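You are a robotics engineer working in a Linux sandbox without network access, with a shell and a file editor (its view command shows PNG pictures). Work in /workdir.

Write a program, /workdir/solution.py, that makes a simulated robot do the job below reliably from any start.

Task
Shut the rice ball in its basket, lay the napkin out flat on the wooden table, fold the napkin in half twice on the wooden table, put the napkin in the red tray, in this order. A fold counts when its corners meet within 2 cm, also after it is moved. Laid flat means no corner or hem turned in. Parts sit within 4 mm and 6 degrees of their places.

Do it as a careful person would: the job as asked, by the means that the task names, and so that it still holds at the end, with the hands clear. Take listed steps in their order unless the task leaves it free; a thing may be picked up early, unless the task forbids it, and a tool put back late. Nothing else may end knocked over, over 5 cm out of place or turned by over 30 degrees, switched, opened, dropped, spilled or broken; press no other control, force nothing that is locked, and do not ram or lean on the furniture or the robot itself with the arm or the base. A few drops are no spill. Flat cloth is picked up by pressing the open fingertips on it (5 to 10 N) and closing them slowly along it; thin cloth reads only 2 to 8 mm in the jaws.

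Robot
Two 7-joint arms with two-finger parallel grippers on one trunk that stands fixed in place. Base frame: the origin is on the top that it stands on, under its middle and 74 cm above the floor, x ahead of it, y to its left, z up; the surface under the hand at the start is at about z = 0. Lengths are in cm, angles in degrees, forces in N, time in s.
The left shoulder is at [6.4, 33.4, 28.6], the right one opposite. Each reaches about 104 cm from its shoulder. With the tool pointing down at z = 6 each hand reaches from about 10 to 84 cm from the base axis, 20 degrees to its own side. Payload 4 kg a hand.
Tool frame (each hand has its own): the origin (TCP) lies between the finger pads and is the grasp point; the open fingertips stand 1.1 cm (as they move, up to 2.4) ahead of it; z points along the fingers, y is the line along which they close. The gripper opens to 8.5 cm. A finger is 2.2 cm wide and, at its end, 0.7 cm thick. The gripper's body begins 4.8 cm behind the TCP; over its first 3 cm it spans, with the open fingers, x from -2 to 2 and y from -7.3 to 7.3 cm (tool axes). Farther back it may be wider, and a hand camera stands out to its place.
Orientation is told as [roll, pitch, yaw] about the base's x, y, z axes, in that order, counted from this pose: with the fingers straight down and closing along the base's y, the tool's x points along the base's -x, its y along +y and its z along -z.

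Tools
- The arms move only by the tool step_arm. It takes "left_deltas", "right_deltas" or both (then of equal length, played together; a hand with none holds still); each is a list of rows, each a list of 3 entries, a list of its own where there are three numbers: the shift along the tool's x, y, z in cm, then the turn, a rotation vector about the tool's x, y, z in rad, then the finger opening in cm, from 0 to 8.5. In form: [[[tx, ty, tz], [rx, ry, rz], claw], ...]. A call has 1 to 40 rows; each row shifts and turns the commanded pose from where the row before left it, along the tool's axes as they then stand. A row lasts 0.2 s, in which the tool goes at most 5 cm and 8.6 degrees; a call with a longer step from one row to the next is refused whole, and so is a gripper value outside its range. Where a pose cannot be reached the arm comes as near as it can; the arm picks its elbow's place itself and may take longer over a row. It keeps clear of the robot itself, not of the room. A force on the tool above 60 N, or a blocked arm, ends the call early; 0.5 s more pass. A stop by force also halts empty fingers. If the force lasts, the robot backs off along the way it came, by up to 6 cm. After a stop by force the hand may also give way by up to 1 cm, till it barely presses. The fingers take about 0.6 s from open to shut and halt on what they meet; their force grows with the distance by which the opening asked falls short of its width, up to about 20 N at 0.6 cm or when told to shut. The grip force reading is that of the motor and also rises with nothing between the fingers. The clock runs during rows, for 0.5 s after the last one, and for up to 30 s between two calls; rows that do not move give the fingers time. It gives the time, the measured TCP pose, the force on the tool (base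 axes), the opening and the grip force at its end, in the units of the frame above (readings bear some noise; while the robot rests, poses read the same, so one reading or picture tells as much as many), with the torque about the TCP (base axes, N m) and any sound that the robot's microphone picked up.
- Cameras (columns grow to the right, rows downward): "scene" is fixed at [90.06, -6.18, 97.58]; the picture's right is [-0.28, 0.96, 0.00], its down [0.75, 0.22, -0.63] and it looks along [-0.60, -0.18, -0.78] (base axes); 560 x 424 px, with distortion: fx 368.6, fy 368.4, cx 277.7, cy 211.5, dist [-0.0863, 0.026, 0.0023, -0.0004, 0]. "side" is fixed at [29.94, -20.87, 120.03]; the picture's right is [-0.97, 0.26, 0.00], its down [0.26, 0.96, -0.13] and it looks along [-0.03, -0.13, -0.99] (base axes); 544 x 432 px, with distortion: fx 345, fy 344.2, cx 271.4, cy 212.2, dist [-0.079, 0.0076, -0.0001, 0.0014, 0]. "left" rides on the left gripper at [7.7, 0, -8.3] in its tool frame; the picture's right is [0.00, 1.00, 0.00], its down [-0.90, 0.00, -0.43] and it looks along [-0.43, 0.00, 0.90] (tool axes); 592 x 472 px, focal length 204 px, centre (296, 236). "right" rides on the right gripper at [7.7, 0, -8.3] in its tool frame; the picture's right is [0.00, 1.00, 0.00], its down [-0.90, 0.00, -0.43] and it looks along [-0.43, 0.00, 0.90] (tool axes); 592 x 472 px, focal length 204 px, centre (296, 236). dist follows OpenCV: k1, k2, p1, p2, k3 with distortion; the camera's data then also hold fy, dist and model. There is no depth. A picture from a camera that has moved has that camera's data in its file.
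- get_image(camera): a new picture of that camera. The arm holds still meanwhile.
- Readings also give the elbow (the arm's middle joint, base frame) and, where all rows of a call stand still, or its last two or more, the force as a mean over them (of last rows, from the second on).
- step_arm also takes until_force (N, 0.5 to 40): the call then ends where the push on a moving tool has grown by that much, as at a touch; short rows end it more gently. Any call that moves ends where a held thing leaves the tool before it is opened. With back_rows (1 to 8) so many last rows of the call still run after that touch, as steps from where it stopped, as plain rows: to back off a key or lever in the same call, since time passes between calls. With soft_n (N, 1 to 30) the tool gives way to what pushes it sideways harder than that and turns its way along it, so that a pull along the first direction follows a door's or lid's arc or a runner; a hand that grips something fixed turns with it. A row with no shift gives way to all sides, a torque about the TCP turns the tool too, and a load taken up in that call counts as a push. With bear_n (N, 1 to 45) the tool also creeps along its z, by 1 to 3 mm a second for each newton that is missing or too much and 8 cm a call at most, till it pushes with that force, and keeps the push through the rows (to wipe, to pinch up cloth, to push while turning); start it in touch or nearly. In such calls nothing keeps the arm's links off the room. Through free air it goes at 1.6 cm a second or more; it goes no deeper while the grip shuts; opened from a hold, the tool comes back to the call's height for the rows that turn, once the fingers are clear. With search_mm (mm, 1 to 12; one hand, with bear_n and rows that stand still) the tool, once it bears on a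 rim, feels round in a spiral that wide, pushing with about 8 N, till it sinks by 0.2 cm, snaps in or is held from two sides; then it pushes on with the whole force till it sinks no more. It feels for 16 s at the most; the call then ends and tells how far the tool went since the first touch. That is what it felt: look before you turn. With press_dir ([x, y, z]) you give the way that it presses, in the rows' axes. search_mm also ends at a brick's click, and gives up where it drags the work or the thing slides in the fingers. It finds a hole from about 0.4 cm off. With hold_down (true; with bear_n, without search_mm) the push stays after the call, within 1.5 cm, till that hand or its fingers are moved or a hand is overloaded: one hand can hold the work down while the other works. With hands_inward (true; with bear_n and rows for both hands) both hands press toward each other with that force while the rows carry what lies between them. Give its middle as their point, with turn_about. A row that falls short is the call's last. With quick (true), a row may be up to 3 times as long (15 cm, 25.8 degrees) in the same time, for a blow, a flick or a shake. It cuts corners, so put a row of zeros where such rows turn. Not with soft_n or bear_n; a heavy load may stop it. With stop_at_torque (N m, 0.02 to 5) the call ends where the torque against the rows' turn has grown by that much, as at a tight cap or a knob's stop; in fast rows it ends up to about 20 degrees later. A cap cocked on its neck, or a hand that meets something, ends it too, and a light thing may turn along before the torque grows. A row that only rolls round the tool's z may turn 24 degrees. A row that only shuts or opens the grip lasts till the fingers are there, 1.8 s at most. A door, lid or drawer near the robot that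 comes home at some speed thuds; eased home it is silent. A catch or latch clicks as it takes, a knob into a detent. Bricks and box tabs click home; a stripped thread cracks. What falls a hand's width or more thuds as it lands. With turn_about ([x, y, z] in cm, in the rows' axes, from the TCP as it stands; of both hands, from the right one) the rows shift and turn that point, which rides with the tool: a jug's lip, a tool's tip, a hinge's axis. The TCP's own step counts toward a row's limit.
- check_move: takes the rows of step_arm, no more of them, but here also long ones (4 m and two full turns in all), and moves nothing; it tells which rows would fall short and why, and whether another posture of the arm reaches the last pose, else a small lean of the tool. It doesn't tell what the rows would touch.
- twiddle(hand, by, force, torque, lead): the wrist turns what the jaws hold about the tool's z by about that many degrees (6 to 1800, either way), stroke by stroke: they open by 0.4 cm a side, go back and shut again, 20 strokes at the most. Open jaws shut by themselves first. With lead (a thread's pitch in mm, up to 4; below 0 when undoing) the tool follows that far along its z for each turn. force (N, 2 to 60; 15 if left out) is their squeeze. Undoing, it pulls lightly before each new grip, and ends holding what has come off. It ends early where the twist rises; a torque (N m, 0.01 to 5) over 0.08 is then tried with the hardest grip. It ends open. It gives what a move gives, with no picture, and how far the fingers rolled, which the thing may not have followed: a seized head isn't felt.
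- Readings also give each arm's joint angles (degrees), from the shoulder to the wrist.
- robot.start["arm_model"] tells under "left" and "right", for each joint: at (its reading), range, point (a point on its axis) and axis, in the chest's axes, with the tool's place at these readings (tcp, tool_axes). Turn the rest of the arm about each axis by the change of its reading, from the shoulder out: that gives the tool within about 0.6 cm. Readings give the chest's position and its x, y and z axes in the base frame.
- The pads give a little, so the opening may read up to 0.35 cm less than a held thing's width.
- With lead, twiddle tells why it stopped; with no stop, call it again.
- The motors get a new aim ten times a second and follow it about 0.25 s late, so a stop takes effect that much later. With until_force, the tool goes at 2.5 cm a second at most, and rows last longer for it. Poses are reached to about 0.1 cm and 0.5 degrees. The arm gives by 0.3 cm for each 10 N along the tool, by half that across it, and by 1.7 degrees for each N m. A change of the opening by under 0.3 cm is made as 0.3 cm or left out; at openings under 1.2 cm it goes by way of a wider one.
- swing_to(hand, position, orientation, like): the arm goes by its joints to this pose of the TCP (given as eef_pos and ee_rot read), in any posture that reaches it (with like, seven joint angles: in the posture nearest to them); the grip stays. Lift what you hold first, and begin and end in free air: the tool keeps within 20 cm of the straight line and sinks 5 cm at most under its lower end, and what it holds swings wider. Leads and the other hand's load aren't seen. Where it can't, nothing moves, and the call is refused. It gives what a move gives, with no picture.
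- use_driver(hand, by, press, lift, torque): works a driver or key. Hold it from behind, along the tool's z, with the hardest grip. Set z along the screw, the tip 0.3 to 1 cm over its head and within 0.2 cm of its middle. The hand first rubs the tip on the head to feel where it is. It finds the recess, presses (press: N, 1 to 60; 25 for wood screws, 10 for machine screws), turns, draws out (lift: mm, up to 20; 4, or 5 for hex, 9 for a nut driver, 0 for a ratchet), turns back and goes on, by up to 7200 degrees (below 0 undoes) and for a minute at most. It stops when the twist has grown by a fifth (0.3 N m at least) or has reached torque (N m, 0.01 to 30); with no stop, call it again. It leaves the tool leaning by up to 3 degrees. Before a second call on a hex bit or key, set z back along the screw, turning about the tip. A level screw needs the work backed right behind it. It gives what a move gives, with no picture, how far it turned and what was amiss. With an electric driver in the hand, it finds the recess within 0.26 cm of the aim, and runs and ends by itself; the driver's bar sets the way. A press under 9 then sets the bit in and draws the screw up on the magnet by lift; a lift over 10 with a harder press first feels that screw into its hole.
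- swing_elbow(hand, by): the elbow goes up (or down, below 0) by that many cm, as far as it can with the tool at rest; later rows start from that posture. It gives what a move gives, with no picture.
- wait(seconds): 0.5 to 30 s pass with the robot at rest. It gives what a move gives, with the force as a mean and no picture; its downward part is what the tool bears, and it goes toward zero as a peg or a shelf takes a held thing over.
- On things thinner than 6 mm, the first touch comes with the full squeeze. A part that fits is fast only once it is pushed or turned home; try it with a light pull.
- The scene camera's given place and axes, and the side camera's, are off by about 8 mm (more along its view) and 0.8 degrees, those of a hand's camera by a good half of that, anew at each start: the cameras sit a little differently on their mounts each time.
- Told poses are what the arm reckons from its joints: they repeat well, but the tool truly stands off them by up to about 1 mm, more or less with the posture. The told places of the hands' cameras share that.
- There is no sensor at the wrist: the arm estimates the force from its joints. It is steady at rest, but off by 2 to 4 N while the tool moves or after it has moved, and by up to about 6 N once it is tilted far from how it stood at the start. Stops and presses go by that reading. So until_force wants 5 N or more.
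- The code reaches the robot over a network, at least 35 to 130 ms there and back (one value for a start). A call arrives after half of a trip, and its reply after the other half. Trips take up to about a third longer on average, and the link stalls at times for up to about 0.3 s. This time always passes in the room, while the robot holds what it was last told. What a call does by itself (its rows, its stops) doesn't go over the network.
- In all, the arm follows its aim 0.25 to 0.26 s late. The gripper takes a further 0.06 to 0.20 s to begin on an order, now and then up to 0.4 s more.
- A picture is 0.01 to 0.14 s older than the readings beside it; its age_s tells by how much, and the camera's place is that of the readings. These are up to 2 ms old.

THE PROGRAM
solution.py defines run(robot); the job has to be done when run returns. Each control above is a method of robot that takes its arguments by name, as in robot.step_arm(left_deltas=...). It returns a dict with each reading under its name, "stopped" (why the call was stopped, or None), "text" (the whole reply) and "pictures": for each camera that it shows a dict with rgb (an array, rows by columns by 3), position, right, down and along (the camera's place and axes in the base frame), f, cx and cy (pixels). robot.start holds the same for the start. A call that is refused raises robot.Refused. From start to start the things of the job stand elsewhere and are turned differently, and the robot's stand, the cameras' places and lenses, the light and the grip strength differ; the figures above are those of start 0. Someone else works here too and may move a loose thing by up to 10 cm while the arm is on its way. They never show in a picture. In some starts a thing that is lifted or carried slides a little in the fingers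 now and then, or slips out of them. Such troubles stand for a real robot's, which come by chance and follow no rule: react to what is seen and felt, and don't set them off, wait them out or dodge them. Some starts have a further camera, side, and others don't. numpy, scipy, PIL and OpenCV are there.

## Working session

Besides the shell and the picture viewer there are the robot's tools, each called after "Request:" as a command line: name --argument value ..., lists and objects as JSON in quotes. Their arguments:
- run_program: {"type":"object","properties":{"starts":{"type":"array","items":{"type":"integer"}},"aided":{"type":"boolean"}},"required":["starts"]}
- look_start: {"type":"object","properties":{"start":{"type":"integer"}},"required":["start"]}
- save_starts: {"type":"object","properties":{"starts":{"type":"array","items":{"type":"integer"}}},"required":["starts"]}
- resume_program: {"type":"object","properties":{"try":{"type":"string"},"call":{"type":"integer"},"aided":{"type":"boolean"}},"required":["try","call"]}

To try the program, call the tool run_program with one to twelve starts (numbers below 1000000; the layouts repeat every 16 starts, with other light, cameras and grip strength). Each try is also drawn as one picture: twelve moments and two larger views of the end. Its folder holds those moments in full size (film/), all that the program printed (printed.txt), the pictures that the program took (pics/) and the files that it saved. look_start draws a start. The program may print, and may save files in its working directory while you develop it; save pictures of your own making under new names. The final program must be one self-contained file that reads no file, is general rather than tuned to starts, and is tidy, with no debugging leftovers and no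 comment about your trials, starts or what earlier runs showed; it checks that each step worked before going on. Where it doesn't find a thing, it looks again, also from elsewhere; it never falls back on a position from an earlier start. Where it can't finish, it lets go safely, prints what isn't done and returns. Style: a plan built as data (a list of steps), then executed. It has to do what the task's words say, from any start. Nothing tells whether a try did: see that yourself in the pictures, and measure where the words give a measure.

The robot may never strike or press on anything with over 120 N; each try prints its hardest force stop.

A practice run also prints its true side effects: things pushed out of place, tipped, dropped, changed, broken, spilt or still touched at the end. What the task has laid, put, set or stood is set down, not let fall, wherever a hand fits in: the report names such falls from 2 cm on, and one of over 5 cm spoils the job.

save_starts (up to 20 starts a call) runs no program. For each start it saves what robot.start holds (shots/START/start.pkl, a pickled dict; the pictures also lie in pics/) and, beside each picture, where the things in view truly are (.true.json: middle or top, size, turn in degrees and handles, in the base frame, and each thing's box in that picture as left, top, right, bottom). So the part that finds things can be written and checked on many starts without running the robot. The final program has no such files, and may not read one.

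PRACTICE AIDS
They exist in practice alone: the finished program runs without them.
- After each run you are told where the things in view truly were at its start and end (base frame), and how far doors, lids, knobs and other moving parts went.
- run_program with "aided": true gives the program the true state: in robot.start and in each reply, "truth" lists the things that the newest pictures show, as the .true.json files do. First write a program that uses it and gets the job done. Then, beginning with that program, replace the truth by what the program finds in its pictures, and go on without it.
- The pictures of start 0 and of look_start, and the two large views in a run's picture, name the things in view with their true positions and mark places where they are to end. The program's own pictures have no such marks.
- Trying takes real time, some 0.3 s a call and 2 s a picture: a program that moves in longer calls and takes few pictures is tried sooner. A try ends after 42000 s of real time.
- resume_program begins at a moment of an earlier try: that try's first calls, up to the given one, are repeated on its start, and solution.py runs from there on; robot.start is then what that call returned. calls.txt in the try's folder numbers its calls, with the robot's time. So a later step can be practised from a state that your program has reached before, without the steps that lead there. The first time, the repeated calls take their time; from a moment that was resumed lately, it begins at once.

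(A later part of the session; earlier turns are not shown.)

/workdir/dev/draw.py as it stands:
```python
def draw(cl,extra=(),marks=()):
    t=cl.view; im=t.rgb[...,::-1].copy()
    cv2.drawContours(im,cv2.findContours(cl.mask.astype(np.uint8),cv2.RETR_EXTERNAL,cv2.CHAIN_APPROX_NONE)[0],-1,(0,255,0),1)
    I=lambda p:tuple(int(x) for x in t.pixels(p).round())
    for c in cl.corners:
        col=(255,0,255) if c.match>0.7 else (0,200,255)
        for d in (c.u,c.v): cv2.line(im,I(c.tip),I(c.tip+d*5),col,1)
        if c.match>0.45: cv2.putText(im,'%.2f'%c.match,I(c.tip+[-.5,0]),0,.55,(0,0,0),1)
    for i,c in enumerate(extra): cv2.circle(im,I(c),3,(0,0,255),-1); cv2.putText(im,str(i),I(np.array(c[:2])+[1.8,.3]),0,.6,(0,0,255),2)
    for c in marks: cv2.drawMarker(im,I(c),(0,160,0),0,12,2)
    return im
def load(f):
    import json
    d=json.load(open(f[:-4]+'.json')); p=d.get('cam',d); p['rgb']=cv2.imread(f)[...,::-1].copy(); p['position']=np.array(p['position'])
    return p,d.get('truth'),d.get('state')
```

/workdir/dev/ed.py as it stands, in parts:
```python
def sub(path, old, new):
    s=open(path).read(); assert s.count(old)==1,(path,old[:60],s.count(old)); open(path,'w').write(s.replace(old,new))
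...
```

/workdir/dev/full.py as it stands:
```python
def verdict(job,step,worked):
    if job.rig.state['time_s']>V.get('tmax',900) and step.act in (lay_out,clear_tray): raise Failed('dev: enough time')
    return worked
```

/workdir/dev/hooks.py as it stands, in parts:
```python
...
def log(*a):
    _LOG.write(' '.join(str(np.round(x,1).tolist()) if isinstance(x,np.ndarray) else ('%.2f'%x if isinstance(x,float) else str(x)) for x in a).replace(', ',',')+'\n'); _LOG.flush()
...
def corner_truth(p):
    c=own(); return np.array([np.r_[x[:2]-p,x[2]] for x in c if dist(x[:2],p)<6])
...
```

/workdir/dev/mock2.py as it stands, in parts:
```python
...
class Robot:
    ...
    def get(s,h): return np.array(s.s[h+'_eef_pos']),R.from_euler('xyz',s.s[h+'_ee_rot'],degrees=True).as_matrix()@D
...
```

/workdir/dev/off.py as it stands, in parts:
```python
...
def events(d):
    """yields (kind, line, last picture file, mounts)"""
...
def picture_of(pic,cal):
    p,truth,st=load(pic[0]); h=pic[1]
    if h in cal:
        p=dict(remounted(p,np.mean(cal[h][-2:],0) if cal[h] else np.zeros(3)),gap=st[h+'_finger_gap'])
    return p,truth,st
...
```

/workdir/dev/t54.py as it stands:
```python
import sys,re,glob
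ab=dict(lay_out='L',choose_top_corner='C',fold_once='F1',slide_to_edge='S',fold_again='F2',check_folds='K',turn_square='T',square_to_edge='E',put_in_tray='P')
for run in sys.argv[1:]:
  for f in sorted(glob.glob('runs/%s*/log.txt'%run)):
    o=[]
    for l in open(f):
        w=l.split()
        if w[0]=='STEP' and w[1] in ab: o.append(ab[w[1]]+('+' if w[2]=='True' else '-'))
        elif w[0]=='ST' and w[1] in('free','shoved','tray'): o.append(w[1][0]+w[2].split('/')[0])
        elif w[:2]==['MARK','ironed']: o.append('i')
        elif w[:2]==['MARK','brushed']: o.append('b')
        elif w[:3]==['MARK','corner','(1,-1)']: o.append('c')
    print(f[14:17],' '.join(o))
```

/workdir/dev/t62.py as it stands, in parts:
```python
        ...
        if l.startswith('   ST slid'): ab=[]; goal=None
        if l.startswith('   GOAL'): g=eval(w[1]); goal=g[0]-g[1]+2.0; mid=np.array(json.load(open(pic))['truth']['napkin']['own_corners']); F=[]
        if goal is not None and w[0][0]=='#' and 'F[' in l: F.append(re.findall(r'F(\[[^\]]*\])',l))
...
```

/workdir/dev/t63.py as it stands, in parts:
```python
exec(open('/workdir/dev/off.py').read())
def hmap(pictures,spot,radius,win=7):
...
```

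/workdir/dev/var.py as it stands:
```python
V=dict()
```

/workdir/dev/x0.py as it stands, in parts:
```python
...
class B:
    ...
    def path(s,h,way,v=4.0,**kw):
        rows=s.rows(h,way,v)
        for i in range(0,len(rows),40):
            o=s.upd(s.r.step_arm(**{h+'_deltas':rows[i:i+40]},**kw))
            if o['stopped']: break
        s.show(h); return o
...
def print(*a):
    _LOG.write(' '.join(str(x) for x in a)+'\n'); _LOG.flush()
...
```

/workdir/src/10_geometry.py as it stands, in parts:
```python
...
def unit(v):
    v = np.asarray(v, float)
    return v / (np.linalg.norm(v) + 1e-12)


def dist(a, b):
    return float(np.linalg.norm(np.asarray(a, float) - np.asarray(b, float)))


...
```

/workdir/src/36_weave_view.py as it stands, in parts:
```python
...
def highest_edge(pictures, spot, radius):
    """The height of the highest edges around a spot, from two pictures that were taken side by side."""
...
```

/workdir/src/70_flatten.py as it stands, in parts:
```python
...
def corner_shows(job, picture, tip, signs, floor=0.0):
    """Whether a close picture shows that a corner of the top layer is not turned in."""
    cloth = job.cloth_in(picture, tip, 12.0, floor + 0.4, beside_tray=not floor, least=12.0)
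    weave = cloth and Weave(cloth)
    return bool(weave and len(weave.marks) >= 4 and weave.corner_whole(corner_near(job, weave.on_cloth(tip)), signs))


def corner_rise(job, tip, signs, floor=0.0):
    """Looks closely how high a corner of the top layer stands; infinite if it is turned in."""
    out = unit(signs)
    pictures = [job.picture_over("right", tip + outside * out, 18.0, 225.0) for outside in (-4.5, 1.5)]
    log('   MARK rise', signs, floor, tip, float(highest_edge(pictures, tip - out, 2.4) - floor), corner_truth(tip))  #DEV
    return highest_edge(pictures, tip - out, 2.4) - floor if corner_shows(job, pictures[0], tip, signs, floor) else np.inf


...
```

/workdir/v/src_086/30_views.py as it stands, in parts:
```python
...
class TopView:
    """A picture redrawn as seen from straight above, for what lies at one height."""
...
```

View /workdir/v/m.png

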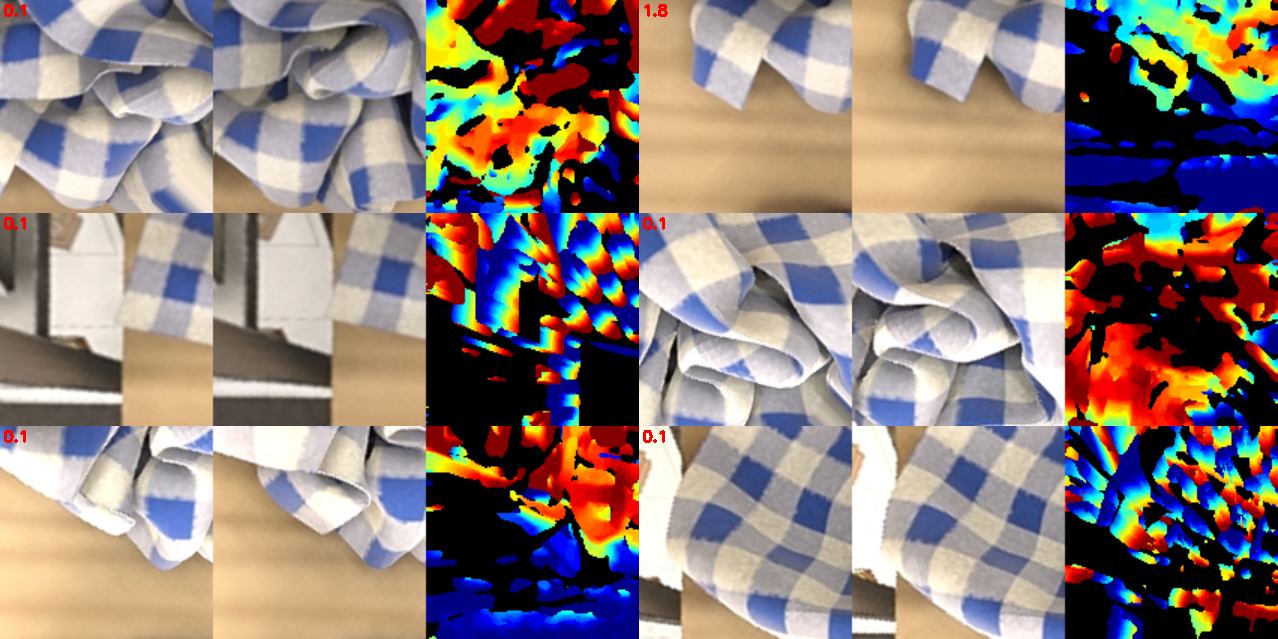

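```bash
cd /workdir; cat dev/ed.py; python3 - <<'EOF'
import sys; sys.path.insert(0,'dev')
from ed import *
sub('src/70_flatten.py',"""    return highest_edge(pictures, tip - out, 2.4) - floor if""","""    if V.get('blind') and signs == (1, -1): corner_shows(job, pictures[0], tip, signs, floor); return min([c[2] for c in corner_truth(tip) if np.hypot(*c[:2]) < 1.6] + [9.0])  #DEV
    return highest_edge(pictures, tip - out, 2.4) - floor if""")
EOF
dev/bv.sh dev/full.py "tmax=800,blind=1.9"; timeout 500 python3 dev/mock2.py 3 2>&1 | tail -5
```

```text
def sub(path, old, new):
    s=open(path).read(); assert s.count(old)==1,(path,old[:60],s.count(old)); open(path,'w').write(s.replace(old,new))
def between(path, a, b, new):
    s=open(path).read(); i=s.index(a); j=s.index(b,i) if b else len(s); open(path,'w').write(s[:i]+new+s[j:])
clear False
choose True
choose True
TURN
done
```

Request:
run_program --starts '[240,241,242,243,244,245,246,247,248,249,250,251]' --aided true

```text
start 240: the program ran to its end; ended at 537 s after 280 calls; force stops 0; side effects: none; picture: runs/088_start240/film.png
truly, at the start (base frame, cm): rice basket middle [42.8, -52.2, 4.0], turned 108.0 degrees; sticky rice ball middle [53.8, -67.6, 2.8], turned 100.0 degrees; woven lid middle [36.8, -77.9, 3.7], turned -43.0 degrees; napkin middle [16.2, -72.6, 1.8], its own corners [[19.8, -67.7, 0.1], [25.6, -76.9, 1.8], [16.2, -82.4, 0.1], [0.8, -65.4, 0.2]], 35% lying open; wooden table top [16.5, -22.5, 0.0], turned -90.0 degrees; rice tray top [35.7, 5.5, 0.4], turned 95.0 degrees; red tray middle [35.7, 5.5, 1.0], turned 95.0 degrees
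truly, at the end (base frame, cm): rice basket middle [42.7, -52.2, 4.0], turned 108.0 degrees; sticky rice ball middle [41.7, -52.2, 5.6], turned 101.0 degrees; woven lid middle [42.8, -52.1, 7.6], turned -40.0 degrees; napkin middle [35.8, 5.0, 0.7], its own corners [[42.3, 15.4, 0.8], [42.1, 14.8, 0.7], [41.6, 14.7, 0.6], [42.1, 15.2, 0.8]], 26% lying open; wooden table top [16.5, -22.5, 0.0], turned -90.0 degrees; rice tray top [35.2, 5.5, 0.4], turned 96.0 degrees; red tray middle [35.2, 5.5, 1.0], turned 96.0 degrees
Done.

start 241: the program ran to its end; ended at 963 s after 473 calls; force stops 0; side effects: none; picture: runs/088_start241/film.png
truly, at the start (base frame, cm): rice basket middle [45.5, -45.8, 4.0], turned -148.0 degrees; sticky rice ball middle [55.3, -66.9, 2.2], turned -6.0 degrees; woven lid middle [43.1, -77.4, 3.6], turned -57.0 degrees; napkin middle [18.8, -71.6, 1.8], its own corners [[21.5, -67.8, 0.1], [28.6, -72.0, 2.2], [21.7, -83.9, 0.1], [6.1, -66.1, 0.1]], 37% lying open; wooden table top [16.5, -17.5, 0.0], turned -90.0 degrees; rice tray top [38.3, 9.1, 0.4], turned 78.0 degrees; red tray middle [38.3, 9.1, 1.0], turned 78.0 degrees; rice board middle [47.2, -65.7, 0.5], turned 82.0 degrees; salad leaflet middle [11.1, -114.0, 13.3], turned 90.0 degrees
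truly, at the end (base frame, cm): rice basket middle [45.4, -45.8, 4.0], turned -147.0 degrees; sticky rice ball middle [45.0, -45.8, 5.6], turned -4.0 degrees; woven lid middle [45.3, -45.9, 7.6], turned -56.0 degrees; napkin middle [32.3, -11.8, 0.4], its own corners [[24.9, -2.8, 1.0], [31.9, -6.4, 0.5], [23.6, -3.1, 1.1], [23.6, -3.7, 1.0]], 25% lying open; wooden table top [16.5, -17.5, 0.0], turned -90.0 degrees; rice tray top [38.4, 9.4, 0.4], turned 78.0 degrees; red tray middle [38.4, 9.4, 1.0], turned 78.0 degrees; rice board middle [47.2, -65.7, 0.5], turned 82.0 degrees
Not done (dev: enough time): see that the tray is empty; slide the tray aside; lay the napkin out flat; see that the corner that will be on top lies flat; fold the napkin in half; slide the napkin's end over the table's edge; fold the napkin in half again; check both folds; turn the napkin's open side to the front; slide that side over the table's edge; bring the tray; put the napkin in the tray; slide the tray back.

start 242: the program ran to its end; ended at 913 s after 454 calls; force stops 0; side effects: none; picture: runs/088_start242/film.png
truly, at the start (base frame, cm): rice basket middle [43.6, -55.7, 4.0], turned 107.0 degrees; sticky rice ball middle [36.9, -66.2, 2.2], turned 1.0 degrees; woven lid middle [37.5, -85.1, 3.6], turned 150.0 degrees; napkin middle [15.5, -86.2, 1.7], its own corners [[20.6, -82.9, 0.1], [25.5, -90.4, 0.8], [16.0, -95.5, 0.1], [3.2, -81.4, 0.1]], 33% lying open; wooden table top [16.5, -27.5, 0.0], turned -90.0 degrees; rice tray top [37.8, -6.6, 0.4], turned 113.0 degrees; red tray middle [37.8, -6.6, 1.0], turned 113.0 degrees; rice board middle [45.8, -77.3, 0.5], turned 90.0 degrees
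truly, at the end (base frame, cm): rice basket middle [43.6, -55.7, 4.0], turned 107.0 degrees; sticky rice ball middle [43.8, -55.6, 5.6], turned 1.0 degrees; woven lid middle [43.5, -55.7, 7.6], turned 147.0 degrees; napkin middle [37.9, -23.3, 0.9], its own corners [[54.1, -13.8, 1.4], [28.1, -17.4, 1.2], [17.8, -31.8, 0.1], [52.4, -34.3, 0.6]], 42% lying open; wooden table top [16.5, -27.5, 0.0], turned -90.0 degrees; rice tray top [37.9, -6.5, 0.4], turned 113.0 degrees; red tray middle [37.9, -6.5, 1.0], turned 113.0 degrees
Not done (dev: enough time): lay the napkin out flat; see that the corner that will be on top lies flat; fold the napkin in half; slide the napkin's end over the table's edge; fold the napkin in half again; check both folds; turn the napkin's open side to the front; slide that side over the table's edge; bring the tray; put the napkin in the tray; slide the tray back.

start 243: the program ran to its end; ended at 857 s after 428 calls; force stops 0; side effects: none; picture: runs/088_start243/film.png
truly, at the start (base frame, cm): rice basket middle [45.6, -49.8, 4.0], turned -93.0 degrees; sticky rice ball middle [44.6, -64.0, 3.2], turned -109.0 degrees; woven lid middle [38.7, -77.8, 3.9], turned 124.0 degrees; napkin middle [20.2, -77.7, 1.7], its own corners [[24.9, -76.5, 0.1], [29.3, -81.7, 1.8], [21.9, -93.3, 0.1], [5.9, -72.1, 0.1]], 34% lying open; wooden table top [16.5, -22.5, 0.0], turned -90.0 degrees; rice tray top [35.6, 5.2, 0.4], turned 79.0 degrees; rice board middle [41.5, -69.5, 0.5], turned 90.0 degrees; red tray middle [35.6, 5.2, 1.0], turned 79.0 degrees
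truly, at the end (base frame, cm): rice basket middle [45.6, -50.0, 4.0], turned -93.0 degrees; sticky rice ball middle [45.5, -49.9, 5.6], turned -109.0 degrees; woven lid middle [45.6, -50.1, 7.6], turned 127.0 degrees; napkin middle [18.8, -10.0, 1.2], its own corners [[24.1, -12.2, 1.4], [22.4, -5.3, 1.6], [26.2, -6.2, 0.1], [21.5, -11.4, 1.3]], 16% lying open; wooden table top [16.5, -22.5, 0.0], turned -90.0 degrees; rice tray top [35.6, 5.4, 0.4], turned 79.0 degrees; red tray middle [35.6, 5.4, 1.0], turned 79.0 degrees; rice board middle [41.5, -69.5, 0.5], turned 90.0 degrees
Not done (dev: enough time): lay the napkin out flat; see that the corner that will be on top lies flat; fold the napkin in half; slide the napkin's end over the table's edge; fold the napkin in half again; check both folds; turn the napkin's open side to the front; slide that side over the table's edge; bring the tray; put the napkin in the tray; slide the tray back.

start 244: the program ran to its end; ended at 848 s after 420 calls; force stops 0; side effects: none; picture: runs/088_start244/film.png
truly, at the start (base frame, cm): rice basket middle [45.1, -48.1, 4.0], turned -150.0 degrees; sticky rice ball middle [50.7, -67.6, 3.2], turned 161.0 degrees; woven lid middle [36.2, -75.2, 3.6], turned -65.0 degrees; napkin middle [14.9, -74.9, 1.8], its own corners [[19.9, -73.4, 0.1], [23.1, -81.4, 1.1], [11.8, -81.0, 0.1], [7.8, -62.1, 0.1]], 28% lying open; wooden table top [16.5, -22.5, 0.0], turned -90.0 degrees; rice tray top [36.0, -0.3, 0.4], turned 78.0 degrees; red tray middle [36.0, -0.3, 1.0], turned 78.0 degrees; rice board middle [46.0, -71.7, 0.5], turned 74.0 degrees
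truly, at the end (base frame, cm): rice basket middle [45.2, -48.1, 4.0], turned -150.0 degrees; sticky rice ball middle [44.6, -48.0, 5.6], turned 156.0 degrees; woven lid middle [45.2, -48.2, 7.6], turned -65.0 degrees; napkin middle [32.1, -20.8, 1.5], its own corners [[25.3, -16.3, 0.6], [37.9, -13.4, 2.6], [32.7, -11.6, 2.2], [27.5, -15.1, 0.4]], 17% lying open; wooden table top [16.5, -22.5, 0.0], turned -90.0 degrees; rice tray top [36.1, -0.2, 0.4], turned 78.0 degrees; red tray middle [36.1, -0.2, 1.0], turned 78.0 degrees; rice board middle [46.0, -71.7, 0.5], turned 74.0 degrees
Not done (dev: enough time): lay the napkin out flat; see that the corner that will be on top lies flat; fold the napkin in half; slide the napkin's end over the table's edge; fold the napkin in half again; check both folds; turn the napkin's open side to the front; slide that side over the table's edge; bring the tray; put the napkin in the tray; slide the tray back.

start 245: the program ran to its end; ended at 1140 s after 559 calls; force stops 0; side effects: none; picture: runs/088_start245/film.png
truly, at the start (base frame, cm): rice basket middle [50.1, -52.0, 4.0], turned 79.0 degrees; sticky rice ball middle [44.7, -42.6, 2.2], turned 94.0 degrees; woven lid middle [44.7, -75.7, 4.0], turned -74.0 degrees; napkin middle [19.9, -77.2, 1.8], its own corners [[23.6, -72.8, 0.1], [30.3, -80.8, 1.0], [21.9, -85.2, 0.1], [5.3, -68.8, 0.1]], 34% lying open; wooden table top [16.5, -22.5, 0.0], turned -90.0 degrees; rice tray top [33.1, 2.4, 0.4], turned 67.0 degrees; red tray middle [33.1, 2.4, 1.0], turned 67.0 degrees; rice board middle [43.1, -69.9, 0.5], turned 85.0 degrees
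truly, at the end (base frame, cm): rice basket middle [50.1, -52.0, 4.0], turned 79.0 degrees; sticky rice ball middle [49.9, -52.0, 5.6], turned 96.0 degrees; woven lid middle [50.1, -51.9, 7.6], turned -74.0 degrees; napkin middle [33.6, 1.8, 0.6], its own corners [[44.2, 6.6, 0.5], [44.4, 6.5, 0.6], [44.6, 6.4, 0.7], [42.7, 6.2, 0.5]], 26% lying open; wooden table top [16.5, -22.5, 0.0], turned -90.0 degrees; rice tray top [32.8, 2.4, 0.4], turned 67.0 degrees; red tray middle [32.8, 2.4, 1.0], turned 67.0 degrees; rice board middle [43.1, -69.9, 0.5], turned 85.0 degrees
Done.

start 246: the program ran to its end; ended at 967 s after 462 calls; force stops 0; side effects: none; picture: runs/088_start246/film.png
truly, at the start (base frame, cm): rice basket middle [46.8, -57.5, 4.0], turned 9.0 degrees; sticky rice ball middle [45.7, -91.1, 2.7], turned 2.0 degrees; woven lid middle [34.8, -87.5, 3.5], turned 172.0 degrees; napkin middle [17.7, -86.9, 1.8], its own corners [[21.9, -85.5, 0.1], [27.7, -91.3, 1.3], [16.7, -94.3, 0.1], [7.3, -73.9, 0.1]], 34% lying open; wooden table top [16.5, -27.5, 0.0], turned -90.0 degrees; rice tray top [37.0, -2.8, 0.4], turned 107.0 degrees; red tray middle [37.0, -2.8, 1.0], turned 107.0 degrees
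truly, at the end (base frame, cm): rice basket middle [46.7, -57.2, 4.0], turned 9.0 degrees; sticky rice ball middle [46.3, -56.4, 5.6], turned 0.0 degrees; woven lid middle [46.8, -57.2, 7.6], turned 173.0 degrees; napkin middle [37.5, -3.1, 0.7], its own corners [[42.6, 7.6, 1.3], [42.6, 7.9, 1.1], [42.9, 7.0, 1.0], [42.3, 7.4, 1.3]], 26% lying open; wooden table top [16.5, -27.5, 0.0], turned -90.0 degrees; rice tray top [36.7, -3.1, 0.4], turned 107.0 degrees; red tray middle [36.7, -3.1, 1.0], turned 107.0 degrees
Done.

start 247: the program ran to its end; ended at 522 s after 261 calls; force stops 0; side effects: none; picture: runs/088_start247/film.png
truly, at the start (base frame, cm): rice basket middle [46.9, -50.3, 4.0], turned -159.0 degrees; sticky rice ball middle [43.5, -64.8, 3.2], turned -84.0 degrees; woven lid middle [37.4, -82.7, 3.6], turned 156.0 degrees; napkin middle [11.8, -75.6, 1.5], its own corners [[15.7, -74.7, 0.1], [19.5, -83.1, 0.9], [7.5, -87.1, 0.1], [5.0, -62.4, 0.1]], 31% lying open; wooden table top [16.5, -22.5, 0.0], turned -90.0 degrees; rice tray top [33.0, 5.8, 0.4], turned 71.0 degrees; red tray middle [33.0, 5.8, 1.0], turned 71.0 degrees; rice board middle [44.2, -73.2, 0.5], turned 76.0 degrees
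truly, at the end (base frame, cm): rice basket middle [47.0, -50.2, 4.0], turned -159.0 degrees; sticky rice ball middle [46.9, -50.1, 5.6], turned -92.0 degrees; woven lid middle [47.1, -50.3, 7.6], turned 154.0 degrees; napkin middle [33.4, 5.9, 0.6], its own corners [[43.8, 11.4, 0.6], [44.1, 11.4, 0.7], [43.8, 11.2, 0.8], [43.9, 11.5, 0.5]], 26% lying open; wooden table top [16.5, -22.5, 0.0], turned -90.0 degrees; rice tray top [32.8, 6.0, 0.4], turned 71.0 degrees; red tray middle [32.8, 6.0, 1.0], turned 71.0 degrees; rice board middle [44.2, -73.2, 0.5], turned 76.0 degrees
Done.

start 248: the program ran to its end; ended at 633 s after 329 calls; force stops 0; side effects: none; picture: runs/088_start248/film.png
truly, at the start (base frame, cm): rice basket middle [43.1, -49.0, 4.0], turned 123.0 degrees; sticky rice ball middle [48.7, -63.7, 3.2], turned 20.0 degrees; woven lid middle [40.3, -83.8, 3.6], turned 51.0 degrees; napkin middle [21.2, -77.9, 1.6], its own corners [[25.7, -77.8, 0.1], [26.7, -87.9, 1.8], [17.1, -89.8, 0.1], [12.7, -62.8, 0.3]], 36% lying open; wooden table top [16.5, -22.5, 0.0], turned -90.0 degrees; rice tray top [35.8, 3.7, 0.4], turned 58.0 degrees; red tray middle [35.8, 3.7, 1.0], turned 58.0 degrees; rice board middle [43.3, -70.4, 0.5], turned 82.0 degrees
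truly, at the end (base frame, cm): rice basket middle [43.2, -49.0, 4.0], turned 123.0 degrees; sticky rice ball middle [43.2, -49.0, 5.6], turned 21.0 degrees; woven lid middle [43.2, -49.0, 7.6], turned 54.0 degrees; napkin middle [36.9, 3.8, 0.6], its own corners [[48.3, 7.1, 0.5], [48.1, 6.8, 0.8], [48.4, 6.9, 0.6], [48.6, 6.9, 0.5]], 26% lying open; wooden table top [16.5, -22.5, 0.0], turned -90.0 degrees; rice tray top [35.7, 4.0, 0.4], turned 58.0 degrees; red tray middle [35.7, 4.0, 1.0], turned 58.0 degrees; rice board middle [43.4, -70.2, 0.5], turned 81.0 degrees
Done.

start 249: the program ran to its end; ended at 726 s after 359 calls; force stops 0; side effects: none; picture: runs/088_start249/film.png
truly, at the start (base frame, cm): rice basket middle [47.6, -50.3, 4.0], turned 71.0 degrees; sticky rice ball middle [34.3, -62.6, 2.8], turned 140.0 degrees; woven lid middle [42.9, -81.6, 3.7], turned -61.0 degrees; napkin middle [22.9, -78.9, 1.9], its own corners [[25.2, -76.0, 0.1], [30.4, -81.4, 0.1], [21.3, -89.6, 0.1], [10.5, -69.2, 0.1]], 33% lying open; wooden table top [16.5, -22.5, 0.0], turned -90.0 degrees; rice tray top [39.4, 4.1, 0.4], turned 102.0 degrees; red tray middle [39.4, 4.1, 1.0], turned 102.0 degrees; rice board middle [41.2, -69.9, 0.5], turned 90.0 degrees
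truly, at the end (base frame, cm): rice basket middle [47.8, -50.4, 4.0], turned 69.0 degrees; sticky rice ball middle [48.3, -50.7, 5.6], turned 144.0 degrees; woven lid middle [47.7, -50.4, 7.6], turned -60.0 degrees; napkin middle [40.1, 4.5, 0.7], its own corners [[46.8, 14.1, 0.9], [46.4, 14.5, 0.6], [46.3, 14.7, 0.5], [46.8, 13.1, 0.9]], 26% lying open; wooden table top [16.5, -22.5, 0.0], turned -90.0 degrees; rice tray top [39.0, 4.1, 0.4], turned 101.0 degrees; red tray middle [39.0, 4.1, 1.0], turned 101.0 degrees; rice board middle [41.2, -69.8, 0.5], turned 90.0 degrees
Done.

start 250: the program ran to its end; ended at 953 s after 468 calls; force stops 0; side effects: none; picture: runs/088_start250/film.png
truly, at the start (base frame, cm): rice basket middle [46.6, -53.7, 4.0], turned -172.0 degrees; sticky rice ball middle [38.7, -68.2, 2.3], turned -171.0 degrees; woven lid middle [38.1, -87.2, 3.6], turned -131.0 degrees; napkin middle [19.4, -83.9, 1.7], its own corners [[22.5, -81.3, 0.1], [30.0, -86.2, 1.6], [20.4, -93.1, 0.1], [5.0, -76.0, 0.1]], 32% lying open; wooden table top [16.5, -27.5, 0.0], turned -90.0 degrees; rice tray top [39.9, -0.4, 0.4], turned 92.0 degrees; red tray middle [39.9, -0.4, 1.0], turned 92.0 degrees
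truly, at the end (base frame, cm): rice basket middle [46.5, -53.6, 4.0], turned -172.0 degrees; sticky rice ball middle [46.7, -53.9, 5.6], turned -167.0 degrees; woven lid middle [46.5, -53.6, 7.6], turned -131.0 degrees; napkin middle [40.3, -0.3, 0.6], its own corners [[48.6, 8.0, 1.2], [48.3, 8.1, 1.2], [48.5, 8.3, 0.5], [48.7, 8.6, 0.6]], 26% lying open; wooden table top [16.5, -27.5, 0.0], turned -90.0 degrees; rice tray top [39.7, -0.5, 0.4], turned 91.0 degrees; red tray middle [39.7, -0.5, 1.0], turned 91.0 degrees
Done.

start 251: the program ran to its end; ended at 589 s after 299 calls; force stops 0; side effects: none; picture: runs/088_start251/film.png
truly, at the start (base frame, cm): rice basket middle [43.1, -51.7, 4.0], turned 162.0 degrees; sticky rice ball middle [46.4, -71.5, 2.2], turned 29.0 degrees; woven lid middle [33.0, -87.1, 3.6], turned -70.0 degrees; napkin middle [10.0, -80.6, 1.8], its own corners [[14.1, -78.3, 0.1], [18.7, -86.1, 0.8], [10.5, -91.1, 0.1], [-2.4, -70.8, 0.1]], 28% lying open; wooden table top [11.5, -27.5, 0.0], turned -90.0 degrees; rice tray top [31.5, -5.9, 0.4], turned 81.0 degrees; red tray middle [31.5, -5.9, 1.0], turned 81.0 degrees; rice board middle [38.6, -76.8, 0.5], turned 96.0 degrees
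truly, at the end (base frame, cm): rice basket middle [43.1, -51.7, 4.0], turned 162.0 degrees; sticky rice ball middle [43.0, -51.5, 5.6], turned 40.0 degrees; woven lid middle [43.0, -51.8, 7.6], turned -72.0 degrees; napkin middle [32.1, -5.5, 0.8], its own corners [[42.0, 0.4, 0.8], [42.3, 1.2, 0.8], [41.6, 1.3, 0.6], [41.6, 1.4, 0.5]], 25% lying open; wooden table top [11.5, -27.5, 0.0], turned -90.0 degrees; rice tray top [31.2, -6.0, 0.4], turned 81.0 degrees; red tray middle [31.2, -6.0, 1.0], turned 81.0 degrees
Done.
```

```bash
cd /workdir; python3 dev/t54.py 088; grep -h -A1 "MEET" runs/088*/log.txt | grep -v "^--" | paste - - | sed 's/  */ /g' | cut -c1-130
```

```text
240 L- L+ c C+ b F1+ S+ f1.6 F2+ K+ s1.6 T+ s1.6 E+ t1.1 P+
241 L- L- L- L- L- L- L- L- L- L- L+ c C+ b F1+ S+ f8.9 F2+ K-
242 L+ c c C+ F1+ S+ f1.7 F2+ K+ s1.9 T- L- L+ c C+ b F1+ S+ f2.9 F2+ K- L+
243 L+ c c C+ F1+ S+ f2.2 F2+ K- L+ c C+ F1+ S+ f3.6 F2+ K- L- L-
244 L+ c c C+ F1+ S+ f2.2 F2+ K- L- L+ c C+ F1+ S+ f2.5 F2+ K- L-
245 L+ c C+ F1+ S+ f2.8 F2+ K- b L- L+ c C+ F1+ S+ f1.9 F2+ K- L+ c c C+ F1+ S+ f1.3 F2+ K+ s1.2 T+ s1.6 E+ t1.9 P+
246 L+ c c c c C+ F1+ S+ f2.0 F2+ K- L- L+ c C+ F1+ S+ f1.5 F2+ K+ s1.5 T+ s1.6 E+ t0.9 P+
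247 L+ c C+ F1+ S+ f0.8 F2+ K+ s0.8 T+ s0.6 E+ t0.5 P+
248 L- b L- L+ c C+ F1+ S+ f0.8 F2+ K+ s0.9 T+ s1.5 E+ t0.6 P+
249 L- L- L- L+ c c C+ F1+ S+ f1.3 F2+ K+ s1.6 T+ s2.1 E+ t1.7 P+
250 L- L- L- L+ c C+ F1+ S+ f2.0 F2+ K- L+ c C+ F1+ S+ f1.0 F2+ K+ s0.9 T+ s0.8 E+ t0.9 P+
251 L- L+ c C+ F1+ S+ f1.2 F2+ K+ s1.2 T+ s1.2 E+ t1.2 P+
 MEET 0.75 1.40 1.69	 ST meet 1.6/1.6 (-0.2 0.6|0.2) (0.4 -0.2|0.2) (0.1 -1.0|0.2) (-0.1 0.1|0.3) o0.26 t1.9
 MEET 0.75 1.40 1.68	 ST meet 1.6/1.6 (0.5 0.2|0.2) (-0.1 -0.4|0.2) (-1.1 -0.1|0.2) (0.1 0.1|0.3) o0.27 t1.9
 MEET 0.10 1.90 1.90	 ST meet 1.1/1.1 (0.2 0.4|0.8) (-0.0 -0.2|0.7) (-0.6 -0.2|0.6) (0.0 0.2|0.9) o0.26 t2.3
 MEET 1.28 3.20 3.58	 ST meet 8.9/8.9 (0.5 0.5|1.4) (7.8 -2.6|0.3) (-0.6 0.3|1.2) (-0.5 -0.3|1.0) o0.25 t1.9
 MEET 0.76 2.50 2.67	 ST meet 1.7/1.6 (0.2 0.1|0.3) (1.2 -0.4|0.5) (-0.2 -0.1|0.1) (-0.4 0.0|0.1) o0.26 t1.9
 MEET 0.96 0.70 1.39	 ST meet 1.9/1.9 (0.0 -0.2|0.3) (-0.5 -1.4|0.5) (-0.0 0.2|0.1) (0.0 0.4|0.1) o0.26 t1.9
 MEET 0.74 inf inf	 ST meet 2.9/2.9 (0.1 0.7|0.1) (2.0 -0.8|0.1) (-0.1 -0.5|1.7) (-0.5 0.6|0.4) o0.26 t2.0
 MEET 1.84 2.20 3.18	 ST meet 2.2/2.2 (0.2 1.2|0.1) (-0.8 -0.8|0.2) (0.1 0.1|0.1) (-0.1 -0.0|0.2) o0.26 t2.8
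 MEET 1.77 inf inf	 ST meet 3.6/3.4 (0.1 0.6|0.1) (-0.1 -2.5|1.1) (-1.2 -0.6|0.3) (0.2 0.9|0.1) o0.26 t2.8
 MEET 0.78 1.60 1.87	 ST meet 2.2/2.1 (0.3 0.6|0.1) (1.2 0.5|0.6) (-0.6 -0.6|0.1) (-0.3 -0.4|0.3) o0.26 t2.0
 MEET 1.27 3.10 3.48	 ST meet 2.5/2.5 (0.4 -0.1|1.7) (-0.5 0.1|0.1) (-1.4 -0.4|0.6) (0.8 0.8|1.0) o0.26 t2.0
 MEET 0.42 2.70 2.75	 ST meet 2.8/2.8 (0.5 -0.1|0.1) (-0.5 0.2|0.1) (-0.6 0.1|0.2) (1.4 -1.8|0.0) o0.27 t1.8
 MEET 1.37 2.90 3.37	 ST meet 1.9/1.8 (0.2 0.2|0.3) (-0.2 -0.1|0.1) (-0.8 -0.8|0.1) (0.8 0.1|0.6) o0.26 t1.5
 MEET 0.32 3.20 3.22	 ST meet 1.3/1.1 (-0.2 -0.2|0.6) (0.1 0.2|0.7) (0.1 0.3|0.8) (-0.6 -0.6|0.1) o0.25 t1.7
 MEET 0.35 1.40 1.47	 ST meet 1.2/1.1 (-0.2 0.1|0.4) (0.2 -0.2|0.5) (0.2 -0.1|0.6) (-0.6 0.5|0.1) o0.27 t1.5
 MEET 0.15 2.80 2.81	 ST meet 1.9/1.9 (-0.2 0.0|0.6) (0.2 0.0|0.6) (0.4 -0.1|0.7) (-1.3 -0.9|0.5) o0.26 t1.7
 MEET 0.50 inf inf	 ST meet 2.0/1.9 (0.1 -0.2|0.1) (-0.4 0.2|0.4) (-0.2 0.6|0.5) (0.9 -1.0|1.3) o0.26 t1.3
 MEET 0.44 inf inf	 ST meet 1.5/1.1 (-0.2 0.3|1.0) (-0.4 0.1|0.1) (0.2 -0.1|0.1) (0.7 -0.2|1.0) o0.25 t1.8
 MEET 0.33 inf inf	 ST meet 1.5/1.2 (0.3 0.2|1.0) (0.1 0.4|0.1) (-0.1 -0.2|0.1) (-0.1 -0.8|0.9) o0.25 t1.7
 MEET 0.39 1.10 1.20	 ST meet 0.9/0.9 (-0.1 0.1|1.4) (0.0 0.3|1.3) (0.0 -0.6|1.1) (-0.4 -0.1|1.4) o0.25 t2.1
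 MEET 0.57 2.70 2.79	 ST meet 0.8/0.8 (-0.1 0.0|0.1) (0.1 0.3|0.1) (0.1 -0.1|0.2) (-0.2 -0.4|0.1) o0.26 t1.4
 MEET 0.59 1.60 1.76	 ST meet 0.8/0.8 (0.0 0.1|0.1) (0.3 -0.1|0.1) (-0.1 -0.1|0.3) (-0.4 0.2|0.1) o0.26 t1.3
 MEET 0.24 0.40 0.50	 ST meet 0.5/0.4 (-0.0 -0.0|0.6) (0.3 0.0|0.7) (0.1 -0.2|0.8) (-0.1 0.0|0.5) o0.26 t1.5
 MEET 0.82 3.20 3.36	 ST meet 0.8/0.8 (-0.5 -0.3|0.1) (0.1 -0.2|0.4) (0.1 0.2|0.2) (-0.2 0.2|0.1) o0.26 t1.4
 MEET 0.81 1.60 1.89	 ST meet 0.9/0.9 (-0.3 0.4|0.1) (-0.0 -0.4|0.3) (0.1 -0.2|0.2) (0.1 0.1|0.1) o0.26 t1.5
 MEET 0.34 2.20 2.24	 ST meet 0.6/0.6 (-0.3 0.2|0.5) (-0.1 -0.3|0.8) (0.1 -0.0|0.6) (0.3 0.0|0.5) o0.26 t1.5
 MEET 0.95 1.40 1.84	 ST meet 1.3/1.1 (0.4 0.4|0.5) (-0.4 0.2|0.1) (-0.5 -0.2|0.1) (0.5 -0.3|0.8) o0.27 t1.6
 MEET 1.36 inf inf	 ST meet 1.6/1.5 (0.2 -0.4|0.5) (0.2 0.4|0.1) (-0.3 0.5|0.1) (-0.1 -1.0|0.6) o0.26 t1.5
 MEET 1.28 2.10 2.64	 ST meet 1.7/1.6 (0.2 -0.2|0.9) (-0.1 0.2|0.6) (-0.1 0.4|0.5) (0.2 -1.2|0.9) o0.26 t2.1
 MEET 1.29 1.80 2.41	 ST meet 2.0/1.8 (-0.5 -0.3|0.1) (1.2 0.0|1.0) (-0.2 0.0|0.8) (0.2 0.5|0.1) o0.26 t1.6
 MEET 0.53 3.20 3.27	 ST meet 1.0/0.7 (0.1 0.4|1.1) (-0.1 -0.4|1.0) (0.0 -0.2|0.3) (-0.2 0.2|0.6) o0.25 t1.7
 MEET 0.51 1.70 1.81	 ST meet 0.9/0.8 (0.3 -0.2|0.8) (-0.2 -0.0|0.8) (-0.4 0.1|0.3) (0.2 0.4|0.5) o0.25 t1.7
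 MEET 0.42 2.00 2.07	 ST meet 0.9/0.7 (0.1 -0.2|1.2) (-0.3 -0.1|1.2) (-0.1 0.1|0.5) (0.2 0.4|0.7) o0.25 t1.5
 MEET 0.73 1.90 2.11	 ST meet 1.2/1.1 (0.6 0.1|0.4) (-0.1 0.7|0.4) (0.1 -0.1|0.1) (-0.3 -0.4|0.1) o0.27 t1.8
 MEET 0.78 0.70 1.20	 ST meet 1.2/1.1 (0.1 -0.6|0.4) (0.6 0.0|0.3) (-0.1 0.0|0.1) (-0.5 0.3|0.1) o0.26 t1.8
 MEET 0.61 1.80 1.95	 ST meet 1.2/1.1 (0.2 -0.8|0.9) (0.4 0.0|0.8) (-0.2 0.0|0.6) (-0.2 0.2|0.5) o0.25 t4.2
```

```bash
cd /workdir; cat > dev/rise_data.py <<'EOF'
"""collect corner_rise events -> v/rise_RUN.pkl"""
exec(open('/workdir/dev/off.py').read())
import pickle
for run in sys.argv[1:]:
  out=[]
  for d in sorted(glob.glob('runs/%s_*'%run)):
    pics=[]
    for l,pic,cal in events(d):
        if ' pic right' in l: pics.append((pic,{k:list(v) for k,v in cal.items()}))
        if l.startswith('   MARK rise'):
            w=l.split(); ps=[picture_of(*p) for p in pics[-3:]]
            out.append(dict(name=d[-3:]+':'+pics[-1][0][0].split('/p')[-1].split('_')[0],signs=eval(w[2]),floor=float(w[3]),tip=np.array(eval(w[4])),old=float(w[5]),pics=[p[0] for p in ps],truth=ps[-1][1]))
        if l.startswith('   MARK corner') and out and 'hue' not in out[-1]:
            w=l.split(); out[-1].update(hue=float(w[4]),steep=float(w[6]))
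        if l.startswith('   MEET'): out[-1]['misfit']=float(l.split()[1])
  pickle.dump(out,open('v/rise_%s.pkl'%run,'wb')); print(run,len(out))
EOF
python3 dev/rise_data.py 088
cat > dev/t64.py <<'EOF'
exec(open('/workdir/dev/off.py').read())
import pickle
E=[e for e in pickle.load(open('v/rise_088.pkl','rb')) if e['signs']!=(1,-1)][int(sys.argv[1]):int(sys.argv[2])]
def hmap(pictures,spot,radius,win=7):
    heights, misses = np.arange(-0.4, 3.7, 0.1), []
    for z in heights:
        views = [TopView(picture, spot, radius, z, 0.07) for picture in pictures]
        first, second = (np.dstack([np.log(view.light), view.warmth]) for view in views)
        change = first - second
        m=cv2.blur(np.linalg.norm(change - np.median(change, axis=(0, 1)), axis=-1), (win, win))
        misses.append(m)
    return heights,np.array(misses)
rows=[]
for e in E:
    spot=e['tip']-unit(e['signs']); ps=e['pics'][1:]
    hs,ms=hmap(ps,spot,4.); clear=ms.max(0)>3*ms.min(0)+.04; h=hs[ms.argmin(0)]
    im=cv2.applyColorMap(np.clip((h+.4)/4*255,0,255).astype(np.uint8),cv2.COLORMAP_JET)*clear[...,None]
    cv2.circle(im,(57,57),34,(255,255,255),1)
    a,b=[TopView(p,spot,4.,e['floor']+.3,.07).rgb[...,::-1] for p in ps]
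    c=np.array(e['truth']['napkin']['own_corners'])
    t=cv2.resize(np.hstack([a,b,im]),None,fx=1.5,fy=1.5); cv2.putText(t,'%s z%.1f d%.1f'%(e['name'],c[:,2].max(),max(dist(p,q) for p in c for q in c)),(3,15),0,.5,(0,0,255),2)
    rows.append(t)
while len(rows)%3: rows.append(rows[0]*0)
cv2.imwrite('v/m.png',np.vstack([np.hstack(rows[i:i+3]) for i in range(0,len(rows),3)]))
EOF
python3 dev/t64.py 0 18; python3 dev/t62.py 088
```

```text
088 63
88240 meas .1 true .0 .0 end -.3 -.1 | top -.8 .9 | down .6 .2 free -.4 .9 [-1,-2,0] [0,1,3]
88241 meas 1.0 true 1.1 -.7 end 1.1 -.6 | top 4.8 -1.7 | down 5.0 -1.2 free 4.7 -1.0 [2,-3,2] [3,3,3]
88242 meas .0 true .0 .0 end -.7 -.1 | top .3 -.2 | down 1.6 -.7 free 1.0 -.1 [2,1,3] [-1,-2,-2]
88242 meas .1 true .1 .2 end -.1 .2 | top -1.5 .2 | down -.5 -.8 free -1.3 .1 [1,1,4] [-1,-3,-1]
88243 meas .2 true .1 -.3 end -.2 -.5 | top -.6 -.3 | down -.3 -.8 free -.2 .2 [1,1,1] [-4,-2,2]
88243 meas 1.6 true 1.9 .9 end 1.9 1.1 | top -.5 -1.2 | down -.1 -2.8 free -.8 -2.3 [1,2,0] [-1,-3,2]
88244 meas 1.1 true 1.0 -.5 end .1 -.7 | top .2 .3 | down 2.2 -.0 free 1.2 1.0 [0,-1,-1] [1,0,-1]
88244 meas -.1 true .0 .0 end -2.6 -3.2 | top -.9 -2.8 | down 2.7 -.7 free 1.6 .5 [0,1,-4] [1,0,0]
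88245 meas .8 true .6 .2 end .5 .3 | top -1.8 1.4 | down .1 .3 free -1.5 1.1 [1,2,-1] [2,3,3]
88245 meas .3 true .0 .0 end -.1 .1 | top .6 .7 | down 2.1 -.2 free 1.0 .6 [0,0,-2] [2,5,3]
88245 meas .3 true .0 .0 end -.1 .0 | top .1 .7 | down 1.6 .2 free .5 .7 [1,1,-3] [3,4,3]
88246 meas .2 true .0 .0 end .0 .2 | top .3 -.0 | down 1.0 -.7 free .5 -.2 [-1,-1,0] [1,-3,2]
88246 meas -.1 true .0 -.1 end -.3 -.2 | top .2 -.2 | down 1.0 -.5 free .3 .0 [-1,0,1] [1,-1,2]
88247 meas .0 true .0 .0 end .0 .0 | top .2 .3 | down 1.1 -.6 free .2 .3 [3,0,1] [2,0,0]
88248 meas .3 true .0 .0 end -.3 .1 | top -.2 .1 | down 1.1 -.8 free .5 .1 [0,-3,4] [0,1,-1]
88249 meas .3 true .0 .0 end -.3 .1 | top .3 .1 | down 1.5 -.5 free .9 .0 [3,-3,0] [1,1,1]
88250 meas .0 true .0 .0 end -.2 .2 | top .4 .2 | down 1.1 -.6 free .6 -.1 [0,-4,-1] [-3,0,0]
88250 meas .1 true .1 .0 end -1.2 -.1 | top -1.2 -.1 | down .4 -.8 free .1 .0 [2,-3,0] [-3,1,0]
88251 meas 1.0 true .9 -.5 end .6 -.4 | top .0 .3 | down 1.1 -.2 free .4 .7 [-1,0,0] [3,-1,0]
[ 0.38  0.31 -0.05 -0.13 -0.19 -0.02 -0.06  1.23 -0.58  0.49  0.13] [0.47 0.52 0.32 0.85 0.82 1.31 0.92 1.2  0.67 1.27 0.76]
```

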